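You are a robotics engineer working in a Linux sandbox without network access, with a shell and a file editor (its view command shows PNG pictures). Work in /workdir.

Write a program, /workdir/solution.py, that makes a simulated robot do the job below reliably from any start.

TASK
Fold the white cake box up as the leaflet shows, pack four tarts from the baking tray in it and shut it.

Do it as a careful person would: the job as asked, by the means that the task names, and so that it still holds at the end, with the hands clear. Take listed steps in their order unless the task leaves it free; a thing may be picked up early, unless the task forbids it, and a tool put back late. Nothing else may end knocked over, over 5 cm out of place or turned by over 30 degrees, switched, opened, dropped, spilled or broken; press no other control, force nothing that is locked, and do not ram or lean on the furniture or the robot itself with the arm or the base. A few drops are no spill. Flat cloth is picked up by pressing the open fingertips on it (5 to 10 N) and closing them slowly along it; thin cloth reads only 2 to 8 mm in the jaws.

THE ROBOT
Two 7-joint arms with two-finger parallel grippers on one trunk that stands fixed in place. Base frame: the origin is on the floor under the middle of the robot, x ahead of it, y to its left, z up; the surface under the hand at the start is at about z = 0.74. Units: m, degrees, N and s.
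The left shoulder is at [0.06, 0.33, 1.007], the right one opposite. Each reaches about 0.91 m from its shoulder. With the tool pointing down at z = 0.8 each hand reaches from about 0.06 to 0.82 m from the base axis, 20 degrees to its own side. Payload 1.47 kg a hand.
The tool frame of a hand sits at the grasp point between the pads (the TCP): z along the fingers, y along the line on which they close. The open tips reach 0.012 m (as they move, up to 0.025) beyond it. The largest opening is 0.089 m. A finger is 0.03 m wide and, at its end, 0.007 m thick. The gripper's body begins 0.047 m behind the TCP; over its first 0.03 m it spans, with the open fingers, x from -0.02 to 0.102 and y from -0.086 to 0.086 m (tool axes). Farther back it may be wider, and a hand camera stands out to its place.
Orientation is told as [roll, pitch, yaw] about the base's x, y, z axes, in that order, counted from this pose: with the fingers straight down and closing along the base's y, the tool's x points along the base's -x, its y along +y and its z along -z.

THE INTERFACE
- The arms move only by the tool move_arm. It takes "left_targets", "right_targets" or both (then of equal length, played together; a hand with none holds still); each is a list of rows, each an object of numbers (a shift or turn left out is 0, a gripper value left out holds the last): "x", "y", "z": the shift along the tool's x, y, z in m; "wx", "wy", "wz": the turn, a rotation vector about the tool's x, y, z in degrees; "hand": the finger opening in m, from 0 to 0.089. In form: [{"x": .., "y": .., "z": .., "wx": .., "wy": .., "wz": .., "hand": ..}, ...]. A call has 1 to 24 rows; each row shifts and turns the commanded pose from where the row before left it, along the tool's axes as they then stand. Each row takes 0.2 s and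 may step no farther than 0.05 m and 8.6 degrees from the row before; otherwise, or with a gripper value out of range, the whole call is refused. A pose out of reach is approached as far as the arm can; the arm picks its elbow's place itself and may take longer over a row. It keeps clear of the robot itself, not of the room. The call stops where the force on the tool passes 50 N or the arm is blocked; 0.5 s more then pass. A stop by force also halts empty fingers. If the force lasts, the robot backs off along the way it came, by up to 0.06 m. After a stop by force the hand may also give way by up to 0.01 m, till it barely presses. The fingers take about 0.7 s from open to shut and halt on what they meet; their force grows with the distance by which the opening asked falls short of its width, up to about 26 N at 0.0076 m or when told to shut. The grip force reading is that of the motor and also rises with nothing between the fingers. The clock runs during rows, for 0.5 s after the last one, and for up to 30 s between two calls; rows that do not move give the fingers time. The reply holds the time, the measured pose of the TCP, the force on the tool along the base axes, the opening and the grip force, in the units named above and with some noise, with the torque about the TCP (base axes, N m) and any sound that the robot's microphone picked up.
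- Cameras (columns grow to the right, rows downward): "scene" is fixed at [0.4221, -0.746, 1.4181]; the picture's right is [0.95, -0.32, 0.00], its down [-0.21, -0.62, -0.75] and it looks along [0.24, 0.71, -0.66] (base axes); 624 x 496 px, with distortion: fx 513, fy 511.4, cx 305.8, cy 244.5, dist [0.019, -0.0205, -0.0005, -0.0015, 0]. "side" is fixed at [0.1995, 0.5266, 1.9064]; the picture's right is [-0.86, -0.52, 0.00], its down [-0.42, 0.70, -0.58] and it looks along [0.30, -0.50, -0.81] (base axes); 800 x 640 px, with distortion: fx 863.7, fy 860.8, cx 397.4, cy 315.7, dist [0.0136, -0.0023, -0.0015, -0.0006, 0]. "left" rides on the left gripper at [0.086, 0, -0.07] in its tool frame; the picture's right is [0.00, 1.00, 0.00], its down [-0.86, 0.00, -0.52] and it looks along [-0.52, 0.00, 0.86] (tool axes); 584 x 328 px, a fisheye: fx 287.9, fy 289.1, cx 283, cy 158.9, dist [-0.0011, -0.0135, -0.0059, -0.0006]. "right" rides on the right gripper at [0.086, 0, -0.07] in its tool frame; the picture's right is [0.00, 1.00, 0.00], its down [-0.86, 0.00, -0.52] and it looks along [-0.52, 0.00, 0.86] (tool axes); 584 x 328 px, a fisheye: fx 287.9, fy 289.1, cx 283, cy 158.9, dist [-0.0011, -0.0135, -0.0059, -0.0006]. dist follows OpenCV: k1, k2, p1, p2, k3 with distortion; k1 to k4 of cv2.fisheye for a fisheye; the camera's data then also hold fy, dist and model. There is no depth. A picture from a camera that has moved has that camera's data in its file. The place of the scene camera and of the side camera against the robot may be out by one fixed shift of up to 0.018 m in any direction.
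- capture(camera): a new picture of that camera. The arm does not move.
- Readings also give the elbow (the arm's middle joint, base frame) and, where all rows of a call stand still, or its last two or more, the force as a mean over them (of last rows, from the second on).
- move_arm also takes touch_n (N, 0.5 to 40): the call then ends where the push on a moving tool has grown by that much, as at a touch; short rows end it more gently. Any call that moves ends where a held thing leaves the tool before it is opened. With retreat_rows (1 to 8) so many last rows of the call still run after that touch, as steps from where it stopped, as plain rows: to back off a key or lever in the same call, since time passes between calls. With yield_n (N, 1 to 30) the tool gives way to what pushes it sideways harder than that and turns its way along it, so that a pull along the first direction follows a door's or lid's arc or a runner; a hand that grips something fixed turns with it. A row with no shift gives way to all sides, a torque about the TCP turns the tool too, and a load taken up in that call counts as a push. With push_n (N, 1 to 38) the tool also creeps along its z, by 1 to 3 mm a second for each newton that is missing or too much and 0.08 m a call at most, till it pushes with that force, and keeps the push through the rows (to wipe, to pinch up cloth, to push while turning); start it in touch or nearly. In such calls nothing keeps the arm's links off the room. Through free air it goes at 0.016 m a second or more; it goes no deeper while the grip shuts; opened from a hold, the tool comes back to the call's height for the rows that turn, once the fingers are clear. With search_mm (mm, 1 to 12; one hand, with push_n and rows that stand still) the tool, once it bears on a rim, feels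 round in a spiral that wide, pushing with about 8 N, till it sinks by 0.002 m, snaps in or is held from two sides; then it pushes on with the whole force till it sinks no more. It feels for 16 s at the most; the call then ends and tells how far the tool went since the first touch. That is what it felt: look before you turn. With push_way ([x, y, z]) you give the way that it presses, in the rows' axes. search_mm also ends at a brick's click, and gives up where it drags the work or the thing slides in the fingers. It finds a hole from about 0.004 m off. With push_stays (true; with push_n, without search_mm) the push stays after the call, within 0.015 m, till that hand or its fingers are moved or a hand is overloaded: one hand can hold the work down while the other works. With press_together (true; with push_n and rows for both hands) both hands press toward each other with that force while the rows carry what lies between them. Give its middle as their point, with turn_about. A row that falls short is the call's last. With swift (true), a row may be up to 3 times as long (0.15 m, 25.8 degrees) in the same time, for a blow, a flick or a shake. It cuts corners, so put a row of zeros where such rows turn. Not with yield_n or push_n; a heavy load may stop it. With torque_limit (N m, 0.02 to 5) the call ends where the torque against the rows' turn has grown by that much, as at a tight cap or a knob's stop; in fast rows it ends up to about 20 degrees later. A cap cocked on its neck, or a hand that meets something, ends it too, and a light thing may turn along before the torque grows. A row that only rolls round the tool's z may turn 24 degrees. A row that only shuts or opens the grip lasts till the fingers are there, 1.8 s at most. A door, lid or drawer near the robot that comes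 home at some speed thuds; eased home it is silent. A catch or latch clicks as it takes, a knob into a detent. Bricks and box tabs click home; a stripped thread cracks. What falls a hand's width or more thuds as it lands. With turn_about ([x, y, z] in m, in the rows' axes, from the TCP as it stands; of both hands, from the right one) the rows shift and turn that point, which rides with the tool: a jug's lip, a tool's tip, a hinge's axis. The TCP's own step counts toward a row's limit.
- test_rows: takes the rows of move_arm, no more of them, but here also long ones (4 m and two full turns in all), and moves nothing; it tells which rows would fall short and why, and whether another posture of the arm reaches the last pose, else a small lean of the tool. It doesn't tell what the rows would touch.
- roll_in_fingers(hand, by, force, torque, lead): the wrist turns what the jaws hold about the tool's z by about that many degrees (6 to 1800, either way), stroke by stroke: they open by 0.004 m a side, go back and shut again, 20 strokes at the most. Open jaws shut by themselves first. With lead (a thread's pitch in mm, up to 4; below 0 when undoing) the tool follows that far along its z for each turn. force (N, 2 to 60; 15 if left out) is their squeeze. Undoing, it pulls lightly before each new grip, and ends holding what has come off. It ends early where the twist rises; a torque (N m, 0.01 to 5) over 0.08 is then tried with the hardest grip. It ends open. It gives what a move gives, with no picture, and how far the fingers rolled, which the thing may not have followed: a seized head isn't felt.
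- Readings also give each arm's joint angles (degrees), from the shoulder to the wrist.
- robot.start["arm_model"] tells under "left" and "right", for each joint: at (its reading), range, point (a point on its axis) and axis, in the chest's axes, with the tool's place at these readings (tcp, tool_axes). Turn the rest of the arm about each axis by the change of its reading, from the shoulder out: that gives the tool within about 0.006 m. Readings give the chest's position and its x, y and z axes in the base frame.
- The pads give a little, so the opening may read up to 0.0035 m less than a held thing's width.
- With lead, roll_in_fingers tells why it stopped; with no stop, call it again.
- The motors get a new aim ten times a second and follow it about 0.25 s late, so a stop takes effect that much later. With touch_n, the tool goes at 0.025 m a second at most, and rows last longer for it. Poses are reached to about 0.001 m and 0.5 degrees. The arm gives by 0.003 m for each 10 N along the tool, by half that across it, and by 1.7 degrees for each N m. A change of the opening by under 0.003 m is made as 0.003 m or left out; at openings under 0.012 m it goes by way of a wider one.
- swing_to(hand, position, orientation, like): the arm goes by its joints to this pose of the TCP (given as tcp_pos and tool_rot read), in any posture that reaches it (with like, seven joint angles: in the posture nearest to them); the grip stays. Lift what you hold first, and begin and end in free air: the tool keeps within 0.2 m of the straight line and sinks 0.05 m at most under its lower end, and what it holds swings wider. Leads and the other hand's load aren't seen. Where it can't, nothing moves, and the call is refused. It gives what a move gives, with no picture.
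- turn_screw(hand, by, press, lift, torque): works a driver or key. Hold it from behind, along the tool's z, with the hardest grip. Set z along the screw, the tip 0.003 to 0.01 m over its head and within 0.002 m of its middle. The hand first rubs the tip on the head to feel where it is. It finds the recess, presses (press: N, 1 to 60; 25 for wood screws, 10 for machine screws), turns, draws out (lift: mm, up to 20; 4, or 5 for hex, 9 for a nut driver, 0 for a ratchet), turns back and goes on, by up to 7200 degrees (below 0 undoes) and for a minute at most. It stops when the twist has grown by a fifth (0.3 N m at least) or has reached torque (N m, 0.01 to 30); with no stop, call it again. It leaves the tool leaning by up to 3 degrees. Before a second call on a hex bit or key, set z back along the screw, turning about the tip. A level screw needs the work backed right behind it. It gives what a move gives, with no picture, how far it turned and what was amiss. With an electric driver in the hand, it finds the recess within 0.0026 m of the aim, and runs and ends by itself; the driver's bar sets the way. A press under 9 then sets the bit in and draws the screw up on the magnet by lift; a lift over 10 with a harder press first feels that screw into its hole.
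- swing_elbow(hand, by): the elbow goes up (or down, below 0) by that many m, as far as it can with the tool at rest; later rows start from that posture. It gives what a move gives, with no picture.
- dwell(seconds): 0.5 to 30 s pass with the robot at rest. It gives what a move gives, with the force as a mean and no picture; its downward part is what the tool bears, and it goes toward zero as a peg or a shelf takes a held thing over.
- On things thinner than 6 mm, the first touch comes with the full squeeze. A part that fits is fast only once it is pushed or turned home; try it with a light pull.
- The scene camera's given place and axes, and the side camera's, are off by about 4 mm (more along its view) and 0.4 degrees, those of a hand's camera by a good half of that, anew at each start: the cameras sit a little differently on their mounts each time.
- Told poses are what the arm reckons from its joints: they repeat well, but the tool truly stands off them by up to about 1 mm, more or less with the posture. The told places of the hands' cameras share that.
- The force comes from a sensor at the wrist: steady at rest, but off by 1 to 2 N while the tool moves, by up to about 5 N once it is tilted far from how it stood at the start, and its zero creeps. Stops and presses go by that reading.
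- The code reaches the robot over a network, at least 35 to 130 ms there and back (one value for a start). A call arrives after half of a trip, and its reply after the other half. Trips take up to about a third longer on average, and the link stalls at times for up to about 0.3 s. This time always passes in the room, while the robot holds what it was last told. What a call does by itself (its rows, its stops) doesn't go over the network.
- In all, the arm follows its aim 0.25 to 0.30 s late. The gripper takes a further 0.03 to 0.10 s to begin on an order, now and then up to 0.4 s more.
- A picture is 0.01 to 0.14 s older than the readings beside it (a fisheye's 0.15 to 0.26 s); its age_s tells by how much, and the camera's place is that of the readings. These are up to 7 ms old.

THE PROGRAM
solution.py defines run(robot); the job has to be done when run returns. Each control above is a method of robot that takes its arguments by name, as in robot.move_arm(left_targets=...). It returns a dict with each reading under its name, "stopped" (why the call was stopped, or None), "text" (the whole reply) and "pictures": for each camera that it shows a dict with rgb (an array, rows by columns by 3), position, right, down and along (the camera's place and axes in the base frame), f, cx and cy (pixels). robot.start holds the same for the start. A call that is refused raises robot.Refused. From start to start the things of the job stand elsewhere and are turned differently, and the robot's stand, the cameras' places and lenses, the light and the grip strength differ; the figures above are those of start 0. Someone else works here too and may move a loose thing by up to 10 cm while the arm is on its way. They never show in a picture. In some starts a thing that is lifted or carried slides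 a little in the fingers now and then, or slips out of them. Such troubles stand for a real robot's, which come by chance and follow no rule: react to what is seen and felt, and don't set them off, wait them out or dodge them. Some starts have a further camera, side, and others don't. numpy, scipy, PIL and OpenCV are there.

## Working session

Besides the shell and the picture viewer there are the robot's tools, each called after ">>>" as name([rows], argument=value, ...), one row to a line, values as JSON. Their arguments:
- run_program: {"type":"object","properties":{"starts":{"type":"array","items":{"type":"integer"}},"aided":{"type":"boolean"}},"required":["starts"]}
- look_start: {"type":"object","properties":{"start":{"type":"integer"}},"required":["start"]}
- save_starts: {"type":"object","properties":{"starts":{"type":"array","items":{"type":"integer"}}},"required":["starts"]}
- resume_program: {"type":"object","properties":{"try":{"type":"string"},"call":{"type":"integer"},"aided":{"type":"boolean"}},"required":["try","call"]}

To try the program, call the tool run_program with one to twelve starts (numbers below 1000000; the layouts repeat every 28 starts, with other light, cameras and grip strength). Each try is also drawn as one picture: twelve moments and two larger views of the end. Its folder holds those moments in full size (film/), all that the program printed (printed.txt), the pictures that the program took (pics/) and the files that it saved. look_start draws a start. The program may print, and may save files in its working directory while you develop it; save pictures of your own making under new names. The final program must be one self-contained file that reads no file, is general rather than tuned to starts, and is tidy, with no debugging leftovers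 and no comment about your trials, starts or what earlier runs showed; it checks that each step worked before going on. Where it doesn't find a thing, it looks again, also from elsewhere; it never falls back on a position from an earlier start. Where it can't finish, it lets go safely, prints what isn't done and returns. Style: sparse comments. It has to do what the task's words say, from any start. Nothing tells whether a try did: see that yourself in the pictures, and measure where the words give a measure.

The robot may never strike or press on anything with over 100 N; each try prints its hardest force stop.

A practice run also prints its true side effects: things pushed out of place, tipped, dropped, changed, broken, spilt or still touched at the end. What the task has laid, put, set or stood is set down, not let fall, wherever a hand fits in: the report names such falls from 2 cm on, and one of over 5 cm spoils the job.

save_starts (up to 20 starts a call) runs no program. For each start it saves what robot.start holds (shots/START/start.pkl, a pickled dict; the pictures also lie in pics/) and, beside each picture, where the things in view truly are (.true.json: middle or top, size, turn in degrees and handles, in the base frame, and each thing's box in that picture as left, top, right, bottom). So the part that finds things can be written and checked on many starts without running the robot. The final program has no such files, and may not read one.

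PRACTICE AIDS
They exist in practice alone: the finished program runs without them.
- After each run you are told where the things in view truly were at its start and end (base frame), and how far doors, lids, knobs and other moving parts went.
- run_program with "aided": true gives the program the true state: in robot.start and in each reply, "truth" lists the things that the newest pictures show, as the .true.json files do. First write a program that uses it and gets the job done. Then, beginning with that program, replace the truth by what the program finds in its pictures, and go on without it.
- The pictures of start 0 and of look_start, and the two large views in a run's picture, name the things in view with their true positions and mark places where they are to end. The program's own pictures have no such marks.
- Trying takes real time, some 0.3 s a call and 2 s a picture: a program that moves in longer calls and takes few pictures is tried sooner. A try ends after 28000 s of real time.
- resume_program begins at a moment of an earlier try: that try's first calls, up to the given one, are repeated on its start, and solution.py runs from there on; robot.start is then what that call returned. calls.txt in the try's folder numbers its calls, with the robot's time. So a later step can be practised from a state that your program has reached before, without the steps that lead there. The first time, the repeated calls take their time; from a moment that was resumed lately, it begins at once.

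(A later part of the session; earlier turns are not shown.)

```bash
cd /workdir && ls && wc -l src/*.py && cat mk && cat src/a_head.py src/b_arms.py
```

```text
L
M
O
__pycache__
cam.py
e.py
lib0.py
mk
mock.py
old_job.py
pics
runs
shots
solution.py
src
start0
truth.py
tt.py
v
vt.py
  115 src/a_head.py
  129 src/b_arms.py
   78 src/c_model.py
  242 src/d_sight.py
   94 src/dev.py
  208 src/e_job.py
  316 src/f_fold.py
  189 src/g_pack.py
   42 src/h_run.py
 1413 total
#!/usr/bin/env python3
"""mk [final] | [from=RUN:step-words[:k]] [until=words] [trouble=n]"""
import sys,glob,pickle,re,py_compile,os
os.chdir('/workdir')
a=dict(x.split('=') if '=' in x else (x,1) for x in sys.argv[1:])
s='\n\n\n'.join(open(f).read().strip('\n') for f in sorted(glob.glob('src/[a-z]_*.py')))+'\n'
if 'final' in a:
    s=re.sub(r'(?m)^ *note(_\w+)?\(.*\n','',s)
else:
    R=None
    if 'from' in a:
        run,words,*k=a['from'].split(':'); d=glob.glob(f'runs/{run}*')[0]
        R=[x for x in pickle.load(open(d+'/steps.pkl','rb')) if words in x[1]][int(k[0]) if k else 0]; print(d[5:],R[0])
    s+=f"\n\nRESUME = {R!r}\nUNTIL = {a.get('until')!r}\nMAX_TROUBLE = {a.get('trouble',99)}\n"+open('src/dev.py').read()
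open('solution.py','w').write(s); py_compile.compile('solution.py',doraise=True)
"""Folds the white cake box, packs four tarts in it and shuts it.

Lengths are in mm and angles in degrees. The box frame lies on the table under the middle
of the box's floor, with y toward the lid and z up.
"""
import re
from collections import namedtuple
from itertools import permutations

import cv2
import numpy as np
from scipy.spatial.transform import Rotation

LEFT, RIGHT = HANDS = ('left', 'right')
FINGERS_DOWN = np.diag([-1.0, 1.0, -1.0])
UP = np.array([0.0, 0.0, 1.0])
WIDE = 89.0
SHOULDER = {LEFT: np.array([60.0, 330.0, 0.0]), RIGHT: np.array([60.0, -330.0, 0.0])}
LEAST_BEARING = {LEFT: 125.0, RIGHT: -165.0}
ELBOW_UP = [70, -20, -40, 120, -15, 70, -145]
ROWS = 24
FLAT = np.array([1.0, 1.0, 0.0])


class Failure(Exception):
    """A step could not be done."""


def sin(angle):
    return np.sin(np.radians(angle))


def cos(angle):
    return np.cos(np.radians(angle))


def wrap(angle):
    return (angle + 180.0) % 360.0 - 180.0


def bearing(way):
    return np.degrees(np.arctan2(way[1], way[0]))


def distance(a, b):
    """The distance of two points as seen from above."""
    return np.hypot(a[0] - b[0], a[1] - b[1])


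def turn(axis, angle):
    return Rotation.from_rotvec(np.radians(angle) * np.asarray(axis, float)).as_matrix()


def attitude(camera, lean=0.0, toward=0.0):
    """Tool axes with the camera at one bearing and the wrist leaning toward another."""
    return turn([-sin(toward), cos(toward), 0], lean) @ turn(UP, camera - 180) @ FINGERS_DOWN


def tip_depth(width):
    """How far the fingertips reach beyond the TCP."""
    return np.interp(width, [0, 15, 30, 45, 60, 75, 89], [24.3, 25, 24.8, 23.5, 21, 17.2, 12])


class Frame:
    """An upright frame on the table."""

    def __init__(self, origin, yaw):
        self.origin = np.array(origin, float)
        self.yaw = float(yaw)
        self.axes = turn(UP, yaw)

    def world(self, points):
        return np.asarray(points, float) @ self.axes.T + self.origin

    def local(self, points):
        return (np.asarray(points, float) - self.origin) @ self.axes

    def at(self, x, y, yaw=0.0):
        return Frame(self.world([x, y, 0]), self.yaw + yaw)

    def attitude(self, camera, lean=0.0, toward=0.0):
        return self.axes @ attitude(camera, lean, toward)


class Pose:
    """A hand's state: the point between its fingertips, its axes and its opening."""

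    def __init__(self, tip, axes, width=0.0):
        self.tip = np.array(tip, float)
        self.axes = axes
        self.width = float(width)

    @property
    def tcp(self):
        return self.tip - self.axes[:, 2] * tip_depth(self.width)

    def shifted(self, shift):
        return Pose(self.tip + shift, self.axes, self.width)

    def opened(self, width):
        return Pose(self.tip, self.axes, width)

    def turned(self, pivot, axis, angle):
        spin = turn(axis, angle)
        return Pose(pivot + spin @ (self.tip - pivot), spin @ self.axes, self.width)

    def arc(self, pivot, axis, angle):
        angles = np.linspace(0, angle, int(abs(angle) / 5) + 2)[1:]
        return [self.turned(pivot, axis, a) for a in angles]

    def toward(self, other, part):
        spin = Rotation.from_matrix(self.axes.T @ other.axes).as_rotvec()
        return Pose(self.tip + part * (other.tip - self.tip),
                    self.axes @ Rotation.from_rotvec(part * spin).as_matrix(),
                    self.width + part * (other.width - self.width))
class Arms:
    """Moves the hands through absolute poses and keeps track of where they are aimed."""

    def __init__(self, robot):
        self.robot = robot
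        self.reading = robot.dwell(seconds=0.5)
        self.aim = {}
        for hand in HANDS:
            self.aim[hand] = self.measured(hand, self.opening(hand))
        self.unsure = set(HANDS)
        self.clicks = 0

    def measured(self, hand, width=None):
        width = self.aim[hand].width if width is None else np.clip(width, 0, WIDE)
        angles = self.reading[hand + '_tool_rot']
        axes = Rotation.from_euler('xyz', angles, degrees=True).as_matrix() @ FINGERS_DOWN
        tcp = 1000 * np.array(self.reading[hand + '_tcp_pos'])
        return Pose(tcp + axes[:, 2] * tip_depth(width), axes, width)

    def force(self, hand):
        return np.array(self.reading[hand + '_ft_force'])

    def opening(self, hand):
        return 1000 * self.reading[hand + '_grip_width']

    def rest(self, seconds=0.5):
        self.reading = self.robot.dwell(seconds=seconds)

    def unwind(self, hand, tcp):
        """Brings an arm into its elbow-up posture, with the fingers down."""
        try:
            self.reading = self.robot.swing_to(hand=hand, position=[v / 1000 for v in tcp],
                                               orientation=[0, 0, 0], like=ELBOW_UP)
        except self.robot.Refused:
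            return False
        self.aim[hand] = self.measured(hand)
        return True

    def move(self, paths, step=40.0, still=0, way=None, carrying=False, **options):
        """Plays equally long lists of poses; tells whether they were played to the end."""
        poses = {hand: [self.aim[hand]] for hand in paths}
        for goals in zip(*paths.values()):
            legs = {hand: (poses[hand][-1], goal) for hand, goal in zip(paths, goals)}
            count = max(self._row_count(a, b, step) for a, b in legs.values())
            for hand, (a, b) in legs.items():
                poses[hand] += [a.toward(b, (i + 1) / count) for i in range(count)]
        poses = {hand: path[1:] + path[-1:] * still for hand, path in poses.items()}
        while any(poses.values()):
            rows = {}
            for hand, path in poses.items():
                rows[hand + '_targets'] = list(map(self._row, [self.aim[hand]] + path, path[:ROWS]))
                if way is not None:
                    options['push_way'] = (self.aim[hand].axes.T @ way).tolist()
            self.reading = self.robot.move_arm(**rows, **options)
            text = self.reading['text']
            self.clicks += ''.join(re.findall('heard:.*', text)).count('click')
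            cut = bool(self.reading['stopped']) or 'out of reach' in text
            for hand, path in poses.items():
                self.aim[hand] = path[:ROWS][-1]
                if cut or 'push_n' in options:
                    regripped = any('hand' in row for row in rows[hand + '_targets'])
                    self.aim[hand] = self.measured(hand, self.opening(hand) if regripped else None)
                    self.unsure.add(hand)
            if 'passed its limit' in text:
                raise Failure('a hand met something in its way')
            # Card that slides off a pad ends a call just as a lost load does.
            slid = re.search(r'stopped in row (\d+).*left the tool', text)
            if cut and (carrying or not slid):
                return False
            played = max(1, int(slid[1]) - 1) if cut else ROWS
            poses = {hand: path[played:] for hand, path in poses.items()}
        return True

    def fly(self, paths, step=40.0):
        """A move that ends in free air, where the reading corrects the reckoned aim."""
        self.move(paths, step, still=1)
        for last_try in (False, True):
            for hand in paths:
                trust = 1.0 if hand in self.unsure else 0.4
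                self.aim[hand] = self.aim[hand].toward(self.measured(hand), trust)
                self.unsure.discard(hand)
            short = max(np.linalg.norm(self.aim[hand].tip - path[-1].tip) for hand, path in paths.items())
            if short < (12 if last_try else 4):
                return
            if not last_try:
                self.move({hand: path[-1:] for hand, path in paths.items()}, min(step, 20), still=1)
        raise Failure('a place is out of reach')

    def travel(self, goals):
        """Flies to poses, each hand bowing to its own side and turning the way its wrist can."""
        paths = {}
        for hand, goal in goals.items():
            start = self.aim[hand]
            begin, end = ((bearing(p.axes[:, 1]) + 90 - LEAST_BEARING[hand]) % 360 for p in (start, goal))
            unturned = goal.turned(goal.tip, UP, begin - end)
            bow = min(40, 0.4 * distance(start.tip, goal.tip)) * np.sign(SHOULDER[hand]) * [0, 1, 0]
            paths[hand] = []
            for part in (1 / 3, 2 / 3):
                pose = start.toward(unturned, part).shifted(bow)
                paths[hand].append(pose.turned(pose.tip, UP, part * (end - begin)))
            paths[hand].append(goal)
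        self.fly(paths)

    def touch(self, hand, shift, force=3.0):
        return not self.move({hand: [self.aim[hand].shifted(shift)]}, step=2.0, touch_n=force)

    def push(self, hand, force, way, shift=(0, 0, 0), step=2.0, still=0, **options):
        return self.move({hand: [self.aim[hand].shifted(shift)]}, step, still, way,
                         push_n=force, **options)

    def relief(self, hand, force):
        """The shift that makes up for how far the arm splays when it presses down so hard."""
        inward = (SHOULDER[hand] - self.aim[hand].tip) * FLAT
        return 0.25 * force * inward / np.linalg.norm(inward)

    @staticmethod
    def _row_count(a, b, step):
        spin = np.degrees(Rotation.from_matrix(a.axes.T @ b.axes).magnitude())
        return int(np.ceil(max(1, np.linalg.norm(b.tip - a.tip) / step - 1e-6, spin / 8,
                               np.linalg.norm(b.tcp - a.tcp) / 42, abs(b.width - a.width) / 22)))

    @staticmethod
    def _row(a, b):
        shift = a.axes.T @ (b.tcp - a.tcp) / 1000
        spin = Rotation.from_matrix(a.axes.T @ b.axes).as_rotvec(degrees=True)
        row = dict(zip(('x', 'y', 'z', 'wx', 'wy', 'wz'), [*shift.tolist(), *spin.tolist()]))
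        if abs(b.width - a.width) > 1e-6:
            row['hand'] = float(np.clip(b.width, 0, WIDE)) / 1000
        return row
```

```bash
cd /workdir && cat src/c_model.py src/d_sight.py
```

```text
CARD = 2.8
HALF_X, HALF_Y, WALL = 81.6, 86.6, 43.0
EAR_Y, WING_X = 83.2, 77.2
FRONT_LENGTH, LID_LENGTH = 91.4, 163.0
SIDES = (1, -1)
WINGS = [('wing', side) for side in SIDES]
TART, TART_RIM, TART_GRIP = 53.0, 23.0, 46.5


def blank_panels():
    """The panels of the flat blank: parent, way from the crease outward, and outline."""

    def mirrored(*half):
        return [*half, *((-x, y) for x, y in reversed(half))]

    panels = {
        'floor': (None, (0, 1), mirrored((81.6, -86.6), (81.6, 86.6))),
        'front': ('floor', (0, -1), mirrored((83, -86.6), (83, -129.6))),
        'top': ('front', (0, -1), mirrored((80, -129.6), (80, -136.5))),
        'inner': ('top', (0, -1), mirrored((79.5, -136.5), (76, -178), (63, -178), (61, -181),
                                           (30, -181), (28, -178))),
        'back': ('floor', (0, 1), mirrored((82.5, 86.6), (82.5, 129.6))),
        'lid': ('back', (0, 1), mirrored((78, 129.6), (78, 292.6))),
        'flap': ('lid', (0, 1), mirrored((73, 292.6), (62, 327.5))),
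    }
    for s in SIDES:
        for name, parent, way, outline in (
                ('side', 'floor', (s, 0), [(81.6, -83.2), (124.6, -83.2), (124.6, 83.2), (81.6, 83.2)]),
                ('front ear', ('side', s), (0, -1),
                 [(84.6, -83.2), (122.8, -83.2), (122.8, -119), (113, -139.5), (84.6, -139.5)]),
                ('back ear', ('side', s), (0, 1),
                 [(84.6, 83.2), (122.8, 83.2), (122.8, 113), (113, 133), (84.6, 133)]),
                ('wing', 'lid', (s, 0),
                 [(77.2, 134), (91, 141), (99, 150), (111.8, 175), (111.8, 272), (77.2, 286)])):
            panels[name, s] = (parent, way, [(s * x, y) for x, y in outline])
    return panels


def outline_samples(outline, spacing=7.0):
    """Points along an outline with their tangents; corners come with no tangent."""
    corners = np.array([(x, y, CARD / 2) for x, y in outline])
    points, tangents = [], []
    for a, b in zip(corners, np.roll(corners, -1, axis=0)):
        length = np.linalg.norm(b - a)
        count = max(1, round(length / spacing))
        points += [a + (b - a) * i / count for i in range(count)]
        tangents += [(b - a) / length * (i > 0) for i in range(count)]
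    return np.array(points), np.array(tangents)


PANELS = blank_panels()
SAMPLES = {name: outline_samples(panel[2]) for name, panel in PANELS.items()}
PANEL_ENDS = np.cumsum([len(points) for points, _ in SAMPLES.values()])


def card_shape(state):
    """Outline points, tangents and face normals of the card, placed and folded as in state."""
    placed = {None: (turn(UP, state['yaw']), np.array([state['x'], state['y'], state['z']]))}
    parts = []
    for name, (parent, way, _) in PANELS.items():
        points, tangents = SAMPLES[name]
        axes, origin = placed[parent]
        folded = axes @ turn([way[1], -way[0], 0], state[name])
        origin = origin + (axes - folded) @ points[0]
        placed[name] = folded, origin
        parts.append([points @ folded.T + origin, tangents @ folded.T,
                      np.broadcast_to(folded[:, 2], points.shape)])
    return np.concatenate(parts, axis=1)


def card_mask(state, project, size):
    points, _, normals = card_shape(state)
    mask = np.zeros(size, np.uint8)
    for layer in (-0.5, -0.17, 0.17, 0.5):
        pixels = np.round(project(points + layer * CARD * normals) * 16).astype(np.int32)
        for outline in np.split(pixels, PANEL_ENDS[:-1]):
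            cv2.fillPoly(mask, [outline], 1, shift=4)
    return mask
def lookup(image, pixels, outside=np.nan):
    pixels = np.asarray(pixels, np.float32)
    flat = pixels.reshape(len(pixels), -1, 2)
    values = cv2.remap(image.astype(np.float32, copy=False), flat, None, cv2.INTER_LINEAR,
                       borderValue=(outside,) * 3)
    return values.reshape(pixels.shape[:-1] + image.shape[2:])


def disc(radius):
    return cv2.getStructuringElement(cv2.MORPH_ELLIPSE, (2 * radius + 1,) * 2)


def slopes(image, blur):
    smooth = cv2.GaussianBlur(image.astype(np.float32), (0, 0), blur)
    return np.nan_to_num(np.dstack(np.gradient(smooth)))


class View:
    """A picture of a hand's camera."""

    def __init__(self, hand, picture):
        self.hand = hand
        self.lens = picture
        self.rgb = cv2.GaussianBlur(np.asarray(picture['rgb'], np.float32), (0, 0), 0.7)
        self.size = self.rgb.shape[:2]
        brightness = self.rgb.max(axis=2)
        dark = (brightness < 0.36 * np.percentile(brightness, 75)).astype(np.uint8)
        self.hidden = cv2.dilate(cv2.erode(dark, disc(4)), disc(7))
        # The mat is blue in light and shade; the card and its cut edges are not.
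        self.warmth = np.log((self.rgb[..., 0] + 20) / (self.rgb[..., 2] + 20))
        self.warmth[self.hidden > 0] = np.nan

    def camera(self, state):
        axes = np.array([self.lens[key] for key in ('right', 'down', 'along')]).T
        mount = np.array([state[self.hand, i] for i in range(6)])
        return 1000 * np.array(self.lens['position']) + axes @ mount[:3], axes @ turn(mount[3:], 1)

    def project(self, state, points):
        place, axes = self.camera(state)
        seen = (points - place) @ axes
        aside = np.hypot(seen[..., 0], seen[..., 1]) + 1e-9
        angle = np.arctan2(aside, seen[..., 2])
        bent = angle * np.polyval([*self.lens['dist'][3::-1], 1], np.minimum(angle, 1.2) ** 2)
        scale, middle = [self.lens['f'], self.lens['fy']], [self.lens['cx'], self.lens['cy']]
        return seen[..., :2] * (bent / aside)[..., None] * scale + middle

    def hide(self, state, balls):
        place, _ = self.camera(state)
        ways = Rotation.create_group('I').apply([0.3, 0.1, 0.95])
        for middle, radius in balls:
            pixels = self.project(state, middle + radius * ways)
            if np.linalg.norm(middle - place) > radius and np.ptp(pixels, axis=0).max() < 900:
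                cv2.fillConvexPoly(self.hidden, cv2.convexHull(pixels.astype(np.int32)), 1)
        self.warmth[self.hidden > 0] = np.nan

    def edges(self, state, reach):
        """Looks across the card's expected silhouette for the step from card to mat."""
        points, tangents, normals = card_shape(state)
        pixels = self.project(state, points)
        along = self.project(state, points + tangents) - pixels
        scale = np.linalg.norm(along, axis=1)
        index = np.tile(np.flatnonzero(scale > 0.25), 2)
        along = along[index] / scale[index, None]
        along[len(index) // 2:] *= -1
        out = along[:, ::-1] * [1, -1]
        face = np.sum((self.project(state, points + CARD / 2 * normals) - pixels)[index] * out, axis=1)
        pixels = pixels[index] + abs(face)[:, None] * out
        mask = card_mask(state, lambda p: self.project(state, p), self.size)
        beyond = pixels[:, None] + np.array([2, 4, 6])[:, None] * out[:, None]
        free = lookup(mask | self.hidden, beyond, 1).max(axis=1) < 0.5
        if not free.any():
            return None
        index, face, pixels, along, out = (a[free] for a in (index, face, pixels, along, out))
        steps = np.arange(-reach - 2, reach + 2.1, 0.25)
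        lines = pixels[:, None] + steps[:, None] * out[:, None]
        warmth = np.mean([lookup(self.warmth, lines + a * along[:, None]) for a in (-2, 0, 2)], axis=0)
        drop = np.nan_to_num(warmth[:, :-16] + warmth[:, 4:-12] - warmth[:, 12:-4] - warmth[:, 16:]) / 2
        steps = steps[8:-8]
        best = np.argmax(drop * (1 - 0.3 * (steps / reach) ** 2), axis=1)
        found = (drop[np.arange(len(best)), best] > 0.06) & (abs(steps[best]) < reach)
        return Edges(index, np.sign(face)[:, None], out, pixels + steps[best, None] * out, found)


Edges = namedtuple('Edges', 'index face out pixels found')


def fit_card(views, state, doubts, reaches=(12, 8, 5, 3)):
    """Fits the entries of state that are in doubt; also gives the share of edges that agree."""
    keys = list(doubts)
    spread = np.array([doubts[key] for key in keys], float)
    prior = np.array([state[key] for key in keys], float)
    change = np.zeros(len(keys) + len(views))

    def changed(change):
        return {**state, **dict(zip(keys, prior + spread * change[:len(keys)]))}

    def misses(change):
        guess = changed(change)
        points, _, normals = card_shape(guess)
        parts = []
        for view, edges, bloom in zip(views, seen, change[len(keys):]):
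            if edges:
                pixels = view.project(guess, points[edges.index] + CARD / 2 * edges.face * normals[edges.index])
                parts.append(np.sum((pixels - edges.pixels) * edges.out, axis=1)[edges.found] + 0.3 * (1 + bloom))
        return np.concatenate(parts)

    for reach in reaches:
        seen = [view.edges(changed(change), reach) for view in views]
        if sum(edges.found.sum() for edges in seen if edges) < 15:
            return state, 0.0
        for _ in range(3):
            miss = misses(change)
            rates = np.array([misses(change + d) - miss for d in 0.01 * np.eye(len(change))]) / 0.01
            weights = 0.5 / (1 + (miss / (0.4 * reach)) ** 2) ** 2
            normal = rates * weights @ rates.T + np.eye(len(change))
            change -= np.linalg.solve(normal, rates * weights @ miss + change)
    expected = sum(len(edges.found) for edges in seen if edges)
    return changed(change), np.sum(abs(misses(change)) < 1.5) / max(expected, 60)


def table_grid(middle, half, cell):
    steps = np.arange(-half, half + 1) * cell
    return np.asarray(middle) + np.dstack([*np.meshgrid(steps, steps), np.zeros((len(steps),) * 2)])


def search_card(views, state, span, turns):
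    """Slides and turns the card's silhouette over the table to where it matches best."""
    cell, half = 4.0, 90
    middle = np.array([state['x'], state['y'], state['z']])
    grid = table_grid(middle, half + int(span / cell), cell)
    fields = []
    for view in views:
        field = slopes(lookup(view.warmth, view.project(state, grid)), 0.8)
        fields.append(field / (np.linalg.norm(field, axis=2, keepdims=True) + np.float32(0.04)))
    best = (-np.inf, state)
    for angle in turns:
        guess = {**state, 'yaw': state['yaw'] + angle}
        score = 0
        for view, field in zip(views, fields):
            eye = view.camera(state)[0] - middle

            def shadow(points):
                rays = points - middle - eye
                return (eye + rays * eye[2] / np.maximum(-rays[:, 2:], 20))[:, :2] / cell + half

            outline = slopes(card_mask(guess, shadow, (2 * half + 1,) * 2), 1.2)
            score = score + cv2.matchTemplate(field, outline, cv2.TM_CCORR)
        _, peak, _, (column, row) = cv2.minMaxLoc(score)
        if peak > best[0]:
            x, y, _ = grid[row + half, column + half]
            best = (peak, {**guess, 'x': x, 'y': y})
    return best[1]


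def find_tarts(view, state, height):
    """Round orange rims at this height over the table."""
    place, axes = view.camera(state)
    level = state['z'] + height
    grid = table_grid(place + axes[:, 2] * (level - place[2]) / axes[2, 2], 330, 1.0)
    pixels = view.project(state, grid)
    field = slopes(lookup(view.warmth, pixels), 1.2)
    field /= np.linalg.norm(field, axis=2, keepdims=True) + np.float32(0.03)
    inside = np.hypot(*np.mgrid[-32:33, -32:33]) < TART / 2
    rim = slopes(inside, 1.0)
    score = cv2.matchTemplate(field, rim, cv2.TM_CCORR) / np.linalg.norm(rim, axis=2).sum()
    tarts = []
    while score.max() > 0.58:
        column, row = cv2.minMaxLoc(score)[3]
        cv2.circle(score, (column, row), 30, 0, -1)
        colours = lookup(view.rgb, pixels[row:row + 65, column:column + 65])[inside]
        red, green, blue = np.nanmedian(colours, axis=0) + 20
        if red > 1.45 * blue and red > 1.12 * green:
            tarts.append(grid[row + 32, column + 32] - height * UP)
    return tarts


class Sight:
    """Keeps track of the card's place and folds with the two hand cameras."""

    MOUNTS = {(hand, i): 2.0 if i < 3 else 0.25 for hand in HANDS for i in range(6)}
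    AGREEMENT = 0.62

    def __init__(self, arms):
        self.arms = arms
        self.state = dict.fromkeys([*PANELS, *self.MOUNTS, 'yaw'], 0.0)
        self.state.update(x=550.0, y=-100.0, z=740.0)
        self.expected = {}
        self.slack = {}

    def views(self, hands=HANDS):
        views = []
        for hand in hands:
            view = View(hand, self.arms.robot.capture(camera=hand)['pictures'][hand])
            other = self.arms.measured(LEFT if hand == RIGHT else RIGHT)
            view.hide(self.state, [(other.tip + other.axes @ [x, 0, -z], radius) for x, z, radius in (
                (0, 95, 56), (0, 140, 56), (0, 190, 56), (0, 240, 60), (0, 290, 70))])
            views.append(view)
        return views

    def expect(self, angles, slack=3.0):
        self.state.update(angles)
        self.expected.update(angles)
        self.slack.update(dict.fromkeys(angles, slack))

    def track(self, loose=None, span=0, turns=range(-48, 49, 4), guesses=()):
        """Updates the state and gives the share of edges that agree, or 0 if the card isn't found.

        loose gives ranges for folds, span how far to search if need be, guesses other folds to try.
        """
        views, loose, start = self.views(), loose or {}, {**self.state, **self.expected}
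        fits = [self._refine(views, {**start, **guess}, loose) for guess in ({}, *guesses)]
        if span and max(agreement for _, agreement in fits) < 0.8:
            fits.append(self._refine(views, search_card(views, start, span, turns), loose))
        state, agreement = max(fits, key=lambda fit: fit[1])
        note_fit(self, views, state, agreement)
        if agreement < self.AGREEMENT:
            return 0.0
        self.state = state
        self.expected.update({name: state[name] for name in loose})
        return agreement

    def calibrate(self, views):
        """Finds how the cameras sit on the hands from several views of the resting card."""
        doubts = {'x': 10, 'y': 10, 'z': 0.3, 'yaw': 3, **self.MOUNTS}
        state, agreement = fit_card(views, self.state, doubts, (12, 8, 5, 3, 3))
        if agreement > 0.85:
            self.state = state
        note_fit(self, views, state, agreement)
        return agreement > 0.85

    def _refine(self, views, start, loose):
        def support(guess):
            seen = [view.edges(guess, 3) for view in views]
            return sum(2 * edges.found.sum() - len(edges.found) for edges in seen if edges)

        state, doubts = start, {'x': 10, 'y': 10, 'yaw': 3, **self.slack}
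        for _ in range(2 if loose else 0):
            for name, (least, most) in loose.items():
                angles = sorted(range(least, most + 1, 3), key=lambda a: abs(a - start[name]))
                state = max(({**state, name: angle} for angle in angles), key=support)
            state, _ = fit_card(views, state, doubts, (12, 6))
        return fit_card(views, state, doubts)
```

```bash
cd /workdir && cat src/e_job.py
```

```text
OUTWARD = {LEFT: -90.0, RIGHT: 90.0}
CLEAR = 78.0
BLANK_MIDDLE = np.array([0.0, 62.0, 0.0])
OVERSHOOT = 1.15
SLOTS = ((33, 35, 0), (-33, 35, 0), (33, -31, 0), (-33, -31, 0))


class Bench:
    """What all steps share: looking, standing by, holding down and moving the card about."""

    def __init__(self, robot):
        self.arms = Arms(robot)
        self.sight = Sight(self.arms)
        self.tarts = []

    @property
    def box(self):
        state = self.sight.state
        return Frame([state['x'], state['y'], state['z']], state['yaw'])

    @property
    def table(self):
        return self.sight.state['z']

    def rise(self, *hands, height=CLEAR):
        lifts = {hand: self.table + height - self.arms.aim[hand].tip[2] for hand in hands}
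        paths = {hand: [self.arms.aim[hand].shifted(lift * UP)] for hand, lift in lifts.items() if lift > 3}
        if paths:
            self.arms.fly(paths, 25)

    def stand(self, height=CLEAR, **goals):
        self.rise(*goals, height=height)
        self.arms.travel(goals)

    def parked(self, hand):
        y = 230 if hand == LEFT else -500
        return Pose([400, y, self.table + 260], attitude(0))

    def over_box(self, y, height, camera):
        return Pose(self.box.world([0, y, height]), self.box.attitude(camera))

    def let_go(self):
        """Frees whatever the fingers hold and lifts the hands off the work."""
        for hand in HANDS:
            pose = self.arms.measured(hand, self.arms.opening(hand))
            self.arms.aim[hand] = pose
            if pose.width > 1.5:
                pose = pose.opened(min(WIDE, pose.width + 20))
            back = max(0, self.table + 170 - pose.tip[2])
            self.arms.unsure.add(hand)
            self.arms.fly({hand: [pose, pose.shifted(-min(back, 90) * pose.axes[:, 2])]}, 15)
        self.rise(*HANDS, height=230)

    def locate(self, loose=None):
        """Finds the card from where the hands are, else from higher up and other sides."""
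        if self.sight.track(loose, 130):
            return
        for x, camera in ((480, 180), (520, 0)):
            self.stand(230, left=Pose([x, 90, self.table + 270], attitude(camera)),
                       right=Pose([x, -280, self.table + 270], attitude(camera)))
            if self.sight.track(loose, 300, range(0, 360, 4)):
                return
        raise Failure('the box is not to be seen')

    def approach(self, stations, height=CLEAR, loose=None):
        """Brings the hands to poses that depend on the box, and follows it if it was moved."""
        for _ in range(4):
            before = self.box
            self.stand(height, **stations())
            self.locate(loose)
            if distance(before.origin, self.box.origin) > 35 or abs(wrap(before.yaw - self.box.yaw)) > 10:
                raise Failure('the box has moved')
            if distance(before.origin, self.box.origin) < 8:
                return

    def holder(self, hand, x, y, z=CLEAR):
        return Pose(self.box.world([x, y, z]), self.box.attitude(OUTWARD[hand], 20, OUTWARD[hand]))

    def hold_down(self, hand, force, against=(0, 0, 0)):
        """Presses the card under the hand on the table and takes the arm's side load off it."""
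        arms = self.arms
        aim = arms.aim[hand]
        arms.fly({hand: [aim.shifted(UP * (self.table + 13 - aim.tip[2]))]}, step=20)
        arms.touch(hand, -15 * UP)
        arms.push(hand, force, -UP, arms.relief(hand, force), still=3, push_stays=True)
        side = (arms.force(hand) + against) * FLAT
        if np.linalg.norm(side) > 3:
            arms.push(hand, force, -UP, 0.5 * side, still=1, push_stays=True)
        note('hold', self)

    def pinch(self, hand, pose, thickness):
        """Shuts the fingers at a pose and makes sure that they hold card of this thickness."""
        self.arms.fly({hand: [pose]}, 20)
        self.arms.move({hand: [pose.opened(0)]}, still=2)
        note('grip', self)
        if not 0.5 * thickness < self.arms.opening(hand) < thickness + 4:
            raise Failure('the fingers missed the card')
        return pose.opened(0)

    def see_tarts(self):
        return find_tarts(self.sight.views([LEFT])[0], self.sight.state, TART_RIM)

    def survey_tarts(self, wanted):
        """Looks for the tarts outside the box, from further places while some are missing."""
        self.tarts = []
        for x, y, camera in ((560, 180, 180), (620, 330, 200), (620, 40, 200), (480, 120, 0)):
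            self.stand(left=Pose([x, y, self.table + 220], attitude(camera), 68))
            for tart in self.see_tarts():
                if not self.in_box(tart) and all(distance(tart, known) > 35 for known in self.tarts):
                    self.tarts.append(tart)
            if len(self.tarts) >= wanted:
                break

    def in_box(self, point):
        return max(abs(self.box.local(point)[:2])) < HALF_X

    def free_place(self, x, y, middle, room):
        """A place for the box, its front to the left, with its middle that far from the tarts."""
        place = Frame([x, y, self.table], 180)
        while any(distance(place.world(middle), tart) < room for tart in self.tarts) and place.origin[1] > y - 90:
            place = place.at(0, 5)
        return place

    def look_around(self):
        for hand in HANDS:
            aim = self.arms.aim[hand]
            self.arms.fly({hand: [aim.opened(0).shifted(UP * max(0, self.table + 230 - aim.tip[2]))]})
        homes = {RIGHT: (480, -220, self.table + 290), LEFT: (480, 180, self.table + 290)}
        for hand in [hand for hand in homes if not self.arms.unwind(hand, homes[hand])]:
            self.arms.unwind(hand, homes[hand])
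        self.sight.slack = {'z': 8.0, **Sight.MOUNTS}
        if not self.sight.track(span=300, turns=range(0, 360, 4)):
            self.locate()
        self.survey_tarts(4)

    def drag_spots(self, goal):
        """Two small panels that lie flat and stay side by side before the robot on the way to goal."""
        middles = [points.mean(axis=0) for points in np.split(card_shape(self.sight.state)[0], PANEL_ENDS[:-1])]
        parents = [parent for parent, _, _ in PANELS.values()]
        flat = [self.box.local(middle) * FLAT for name, middle in zip(PANELS, middles)
                if name not in parents and middle[2] < self.table + 8]

        def merit(pair):
            x, y, _ = np.array([frame.world(pair) for frame in (self.box, goal)]).T
            reach = max(distance((x[i], y[i]), SHOULDER[hand]).max() for i, hand in enumerate(HANDS))
            return min(y[0] - y[1]) - 4 * max(0, reach - 720) - 4 * max(0, 400 - x.min())

        if min((spot[1] for spot in flat), default=1) > 0:
            flat += [BLANK_MIDDLE * -1, BLANK_MIDDLE * 4]
        return dict(zip(HANDS, max(permutations(flat, 2), key=merit)))

    def slide_blank(self, goal):
        """One stroke toward the goal with fingertips pressed on the card; two hands also turn it."""
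        arms, start = self.arms, self.box
        middle = start.world(BLANK_MIDDLE)
        shift = (goal.world(BLANK_MIDDLE) - middle) * FLAT
        far = np.linalg.norm(shift) > 60
        spin = 0.0 if far else np.clip(wrap(goal.yaw - start.yaw), -50, 50)

        def stage(part):
            return Frame(middle + part * shift, start.yaw + part * spin).at(*-BLANK_MIDDLE[:2])

        def pose(hand, height):
            axes = attitude(-OUTWARD[hand], 15, -OUTWARD[hand])
            return Pose(start.world(spots[hand]) + height * UP - 15 * axes[:, 0], axes)

        spots = {RIGHT: BLANK_MIDDLE} if far else self.drag_spots(stage(1))
        if far:
            self.stand(left=self.parked(LEFT))
        self.stand(**{hand: pose(hand, CLEAR) for hand in spots})
        self.locate()
        if distance(start.origin, self.box.origin) > 9:
            return
        arms.fly({hand: [pose(hand, 16)] for hand in spots}, 20)
        for hand in spots:
            if not arms.touch(hand, -30 * UP):
                raise Failure('the table is not where it looks to be')
        corners = [arms.aim[hand].tip + 15 * arms.aim[hand].axes[:, 0] for hand in spots]
        self.sight.expect({'z': np.mean(corners, axis=0)[2] - CARD}, 0.2)
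        note('touch', self, round(self.table, 1))
        arms.move({hand: [arms.aim[hand].shifted(arms.relief(hand, 9))] for hand in spots}, still=4, way=-UP, push_n=9)
        parts = np.linspace(0, OVERSHOOT, 2 + int(abs(spin) / 10))[1:]
        arms.move({hand: [arms.aim[hand].shifted(stage(part).world(spot) - start.world(spot)) for part in parts]
                   for hand, spot in spots.items()}, 8, way=-UP, push_n=9)
        note('slid', self, shift.round(), round(spin))
        self.rise(*spots, height=130)
        self.sight.state.update(x=stage(1).origin[0], y=stage(1).origin[1], yaw=stage(1).yaw)
        self.locate()

    def place_blank(self, leeway=1.0):
        """Slides the card to where both hands reach all of it."""
        for _ in range(12):
            goal = self.free_place(492, -180, BLANK_MIDDLE, 345)
            if distance(goal.origin, self.box.origin) < 12 * leeway and abs(wrap(goal.yaw - self.box.yaw)) < 3 * leeway:
                return
            self.slide_blank(goal)
        raise Failure('the blank does not slide')

    def calibrate(self):
        self.place_blank()
        views = []
        for height, left, right in ((150, (-70, 180), (190, 180)), (110, (-90, -90), (150, 90))):
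            self.stand(left=self.over_box(left[0], height, left[1]),
                       right=self.over_box(right[0], height, right[1]))
            views += self.sight.views()
        if not self.sight.calibrate(views):
            raise Failure('the views of the blank disagree')
        self.sight.slack = {}
```

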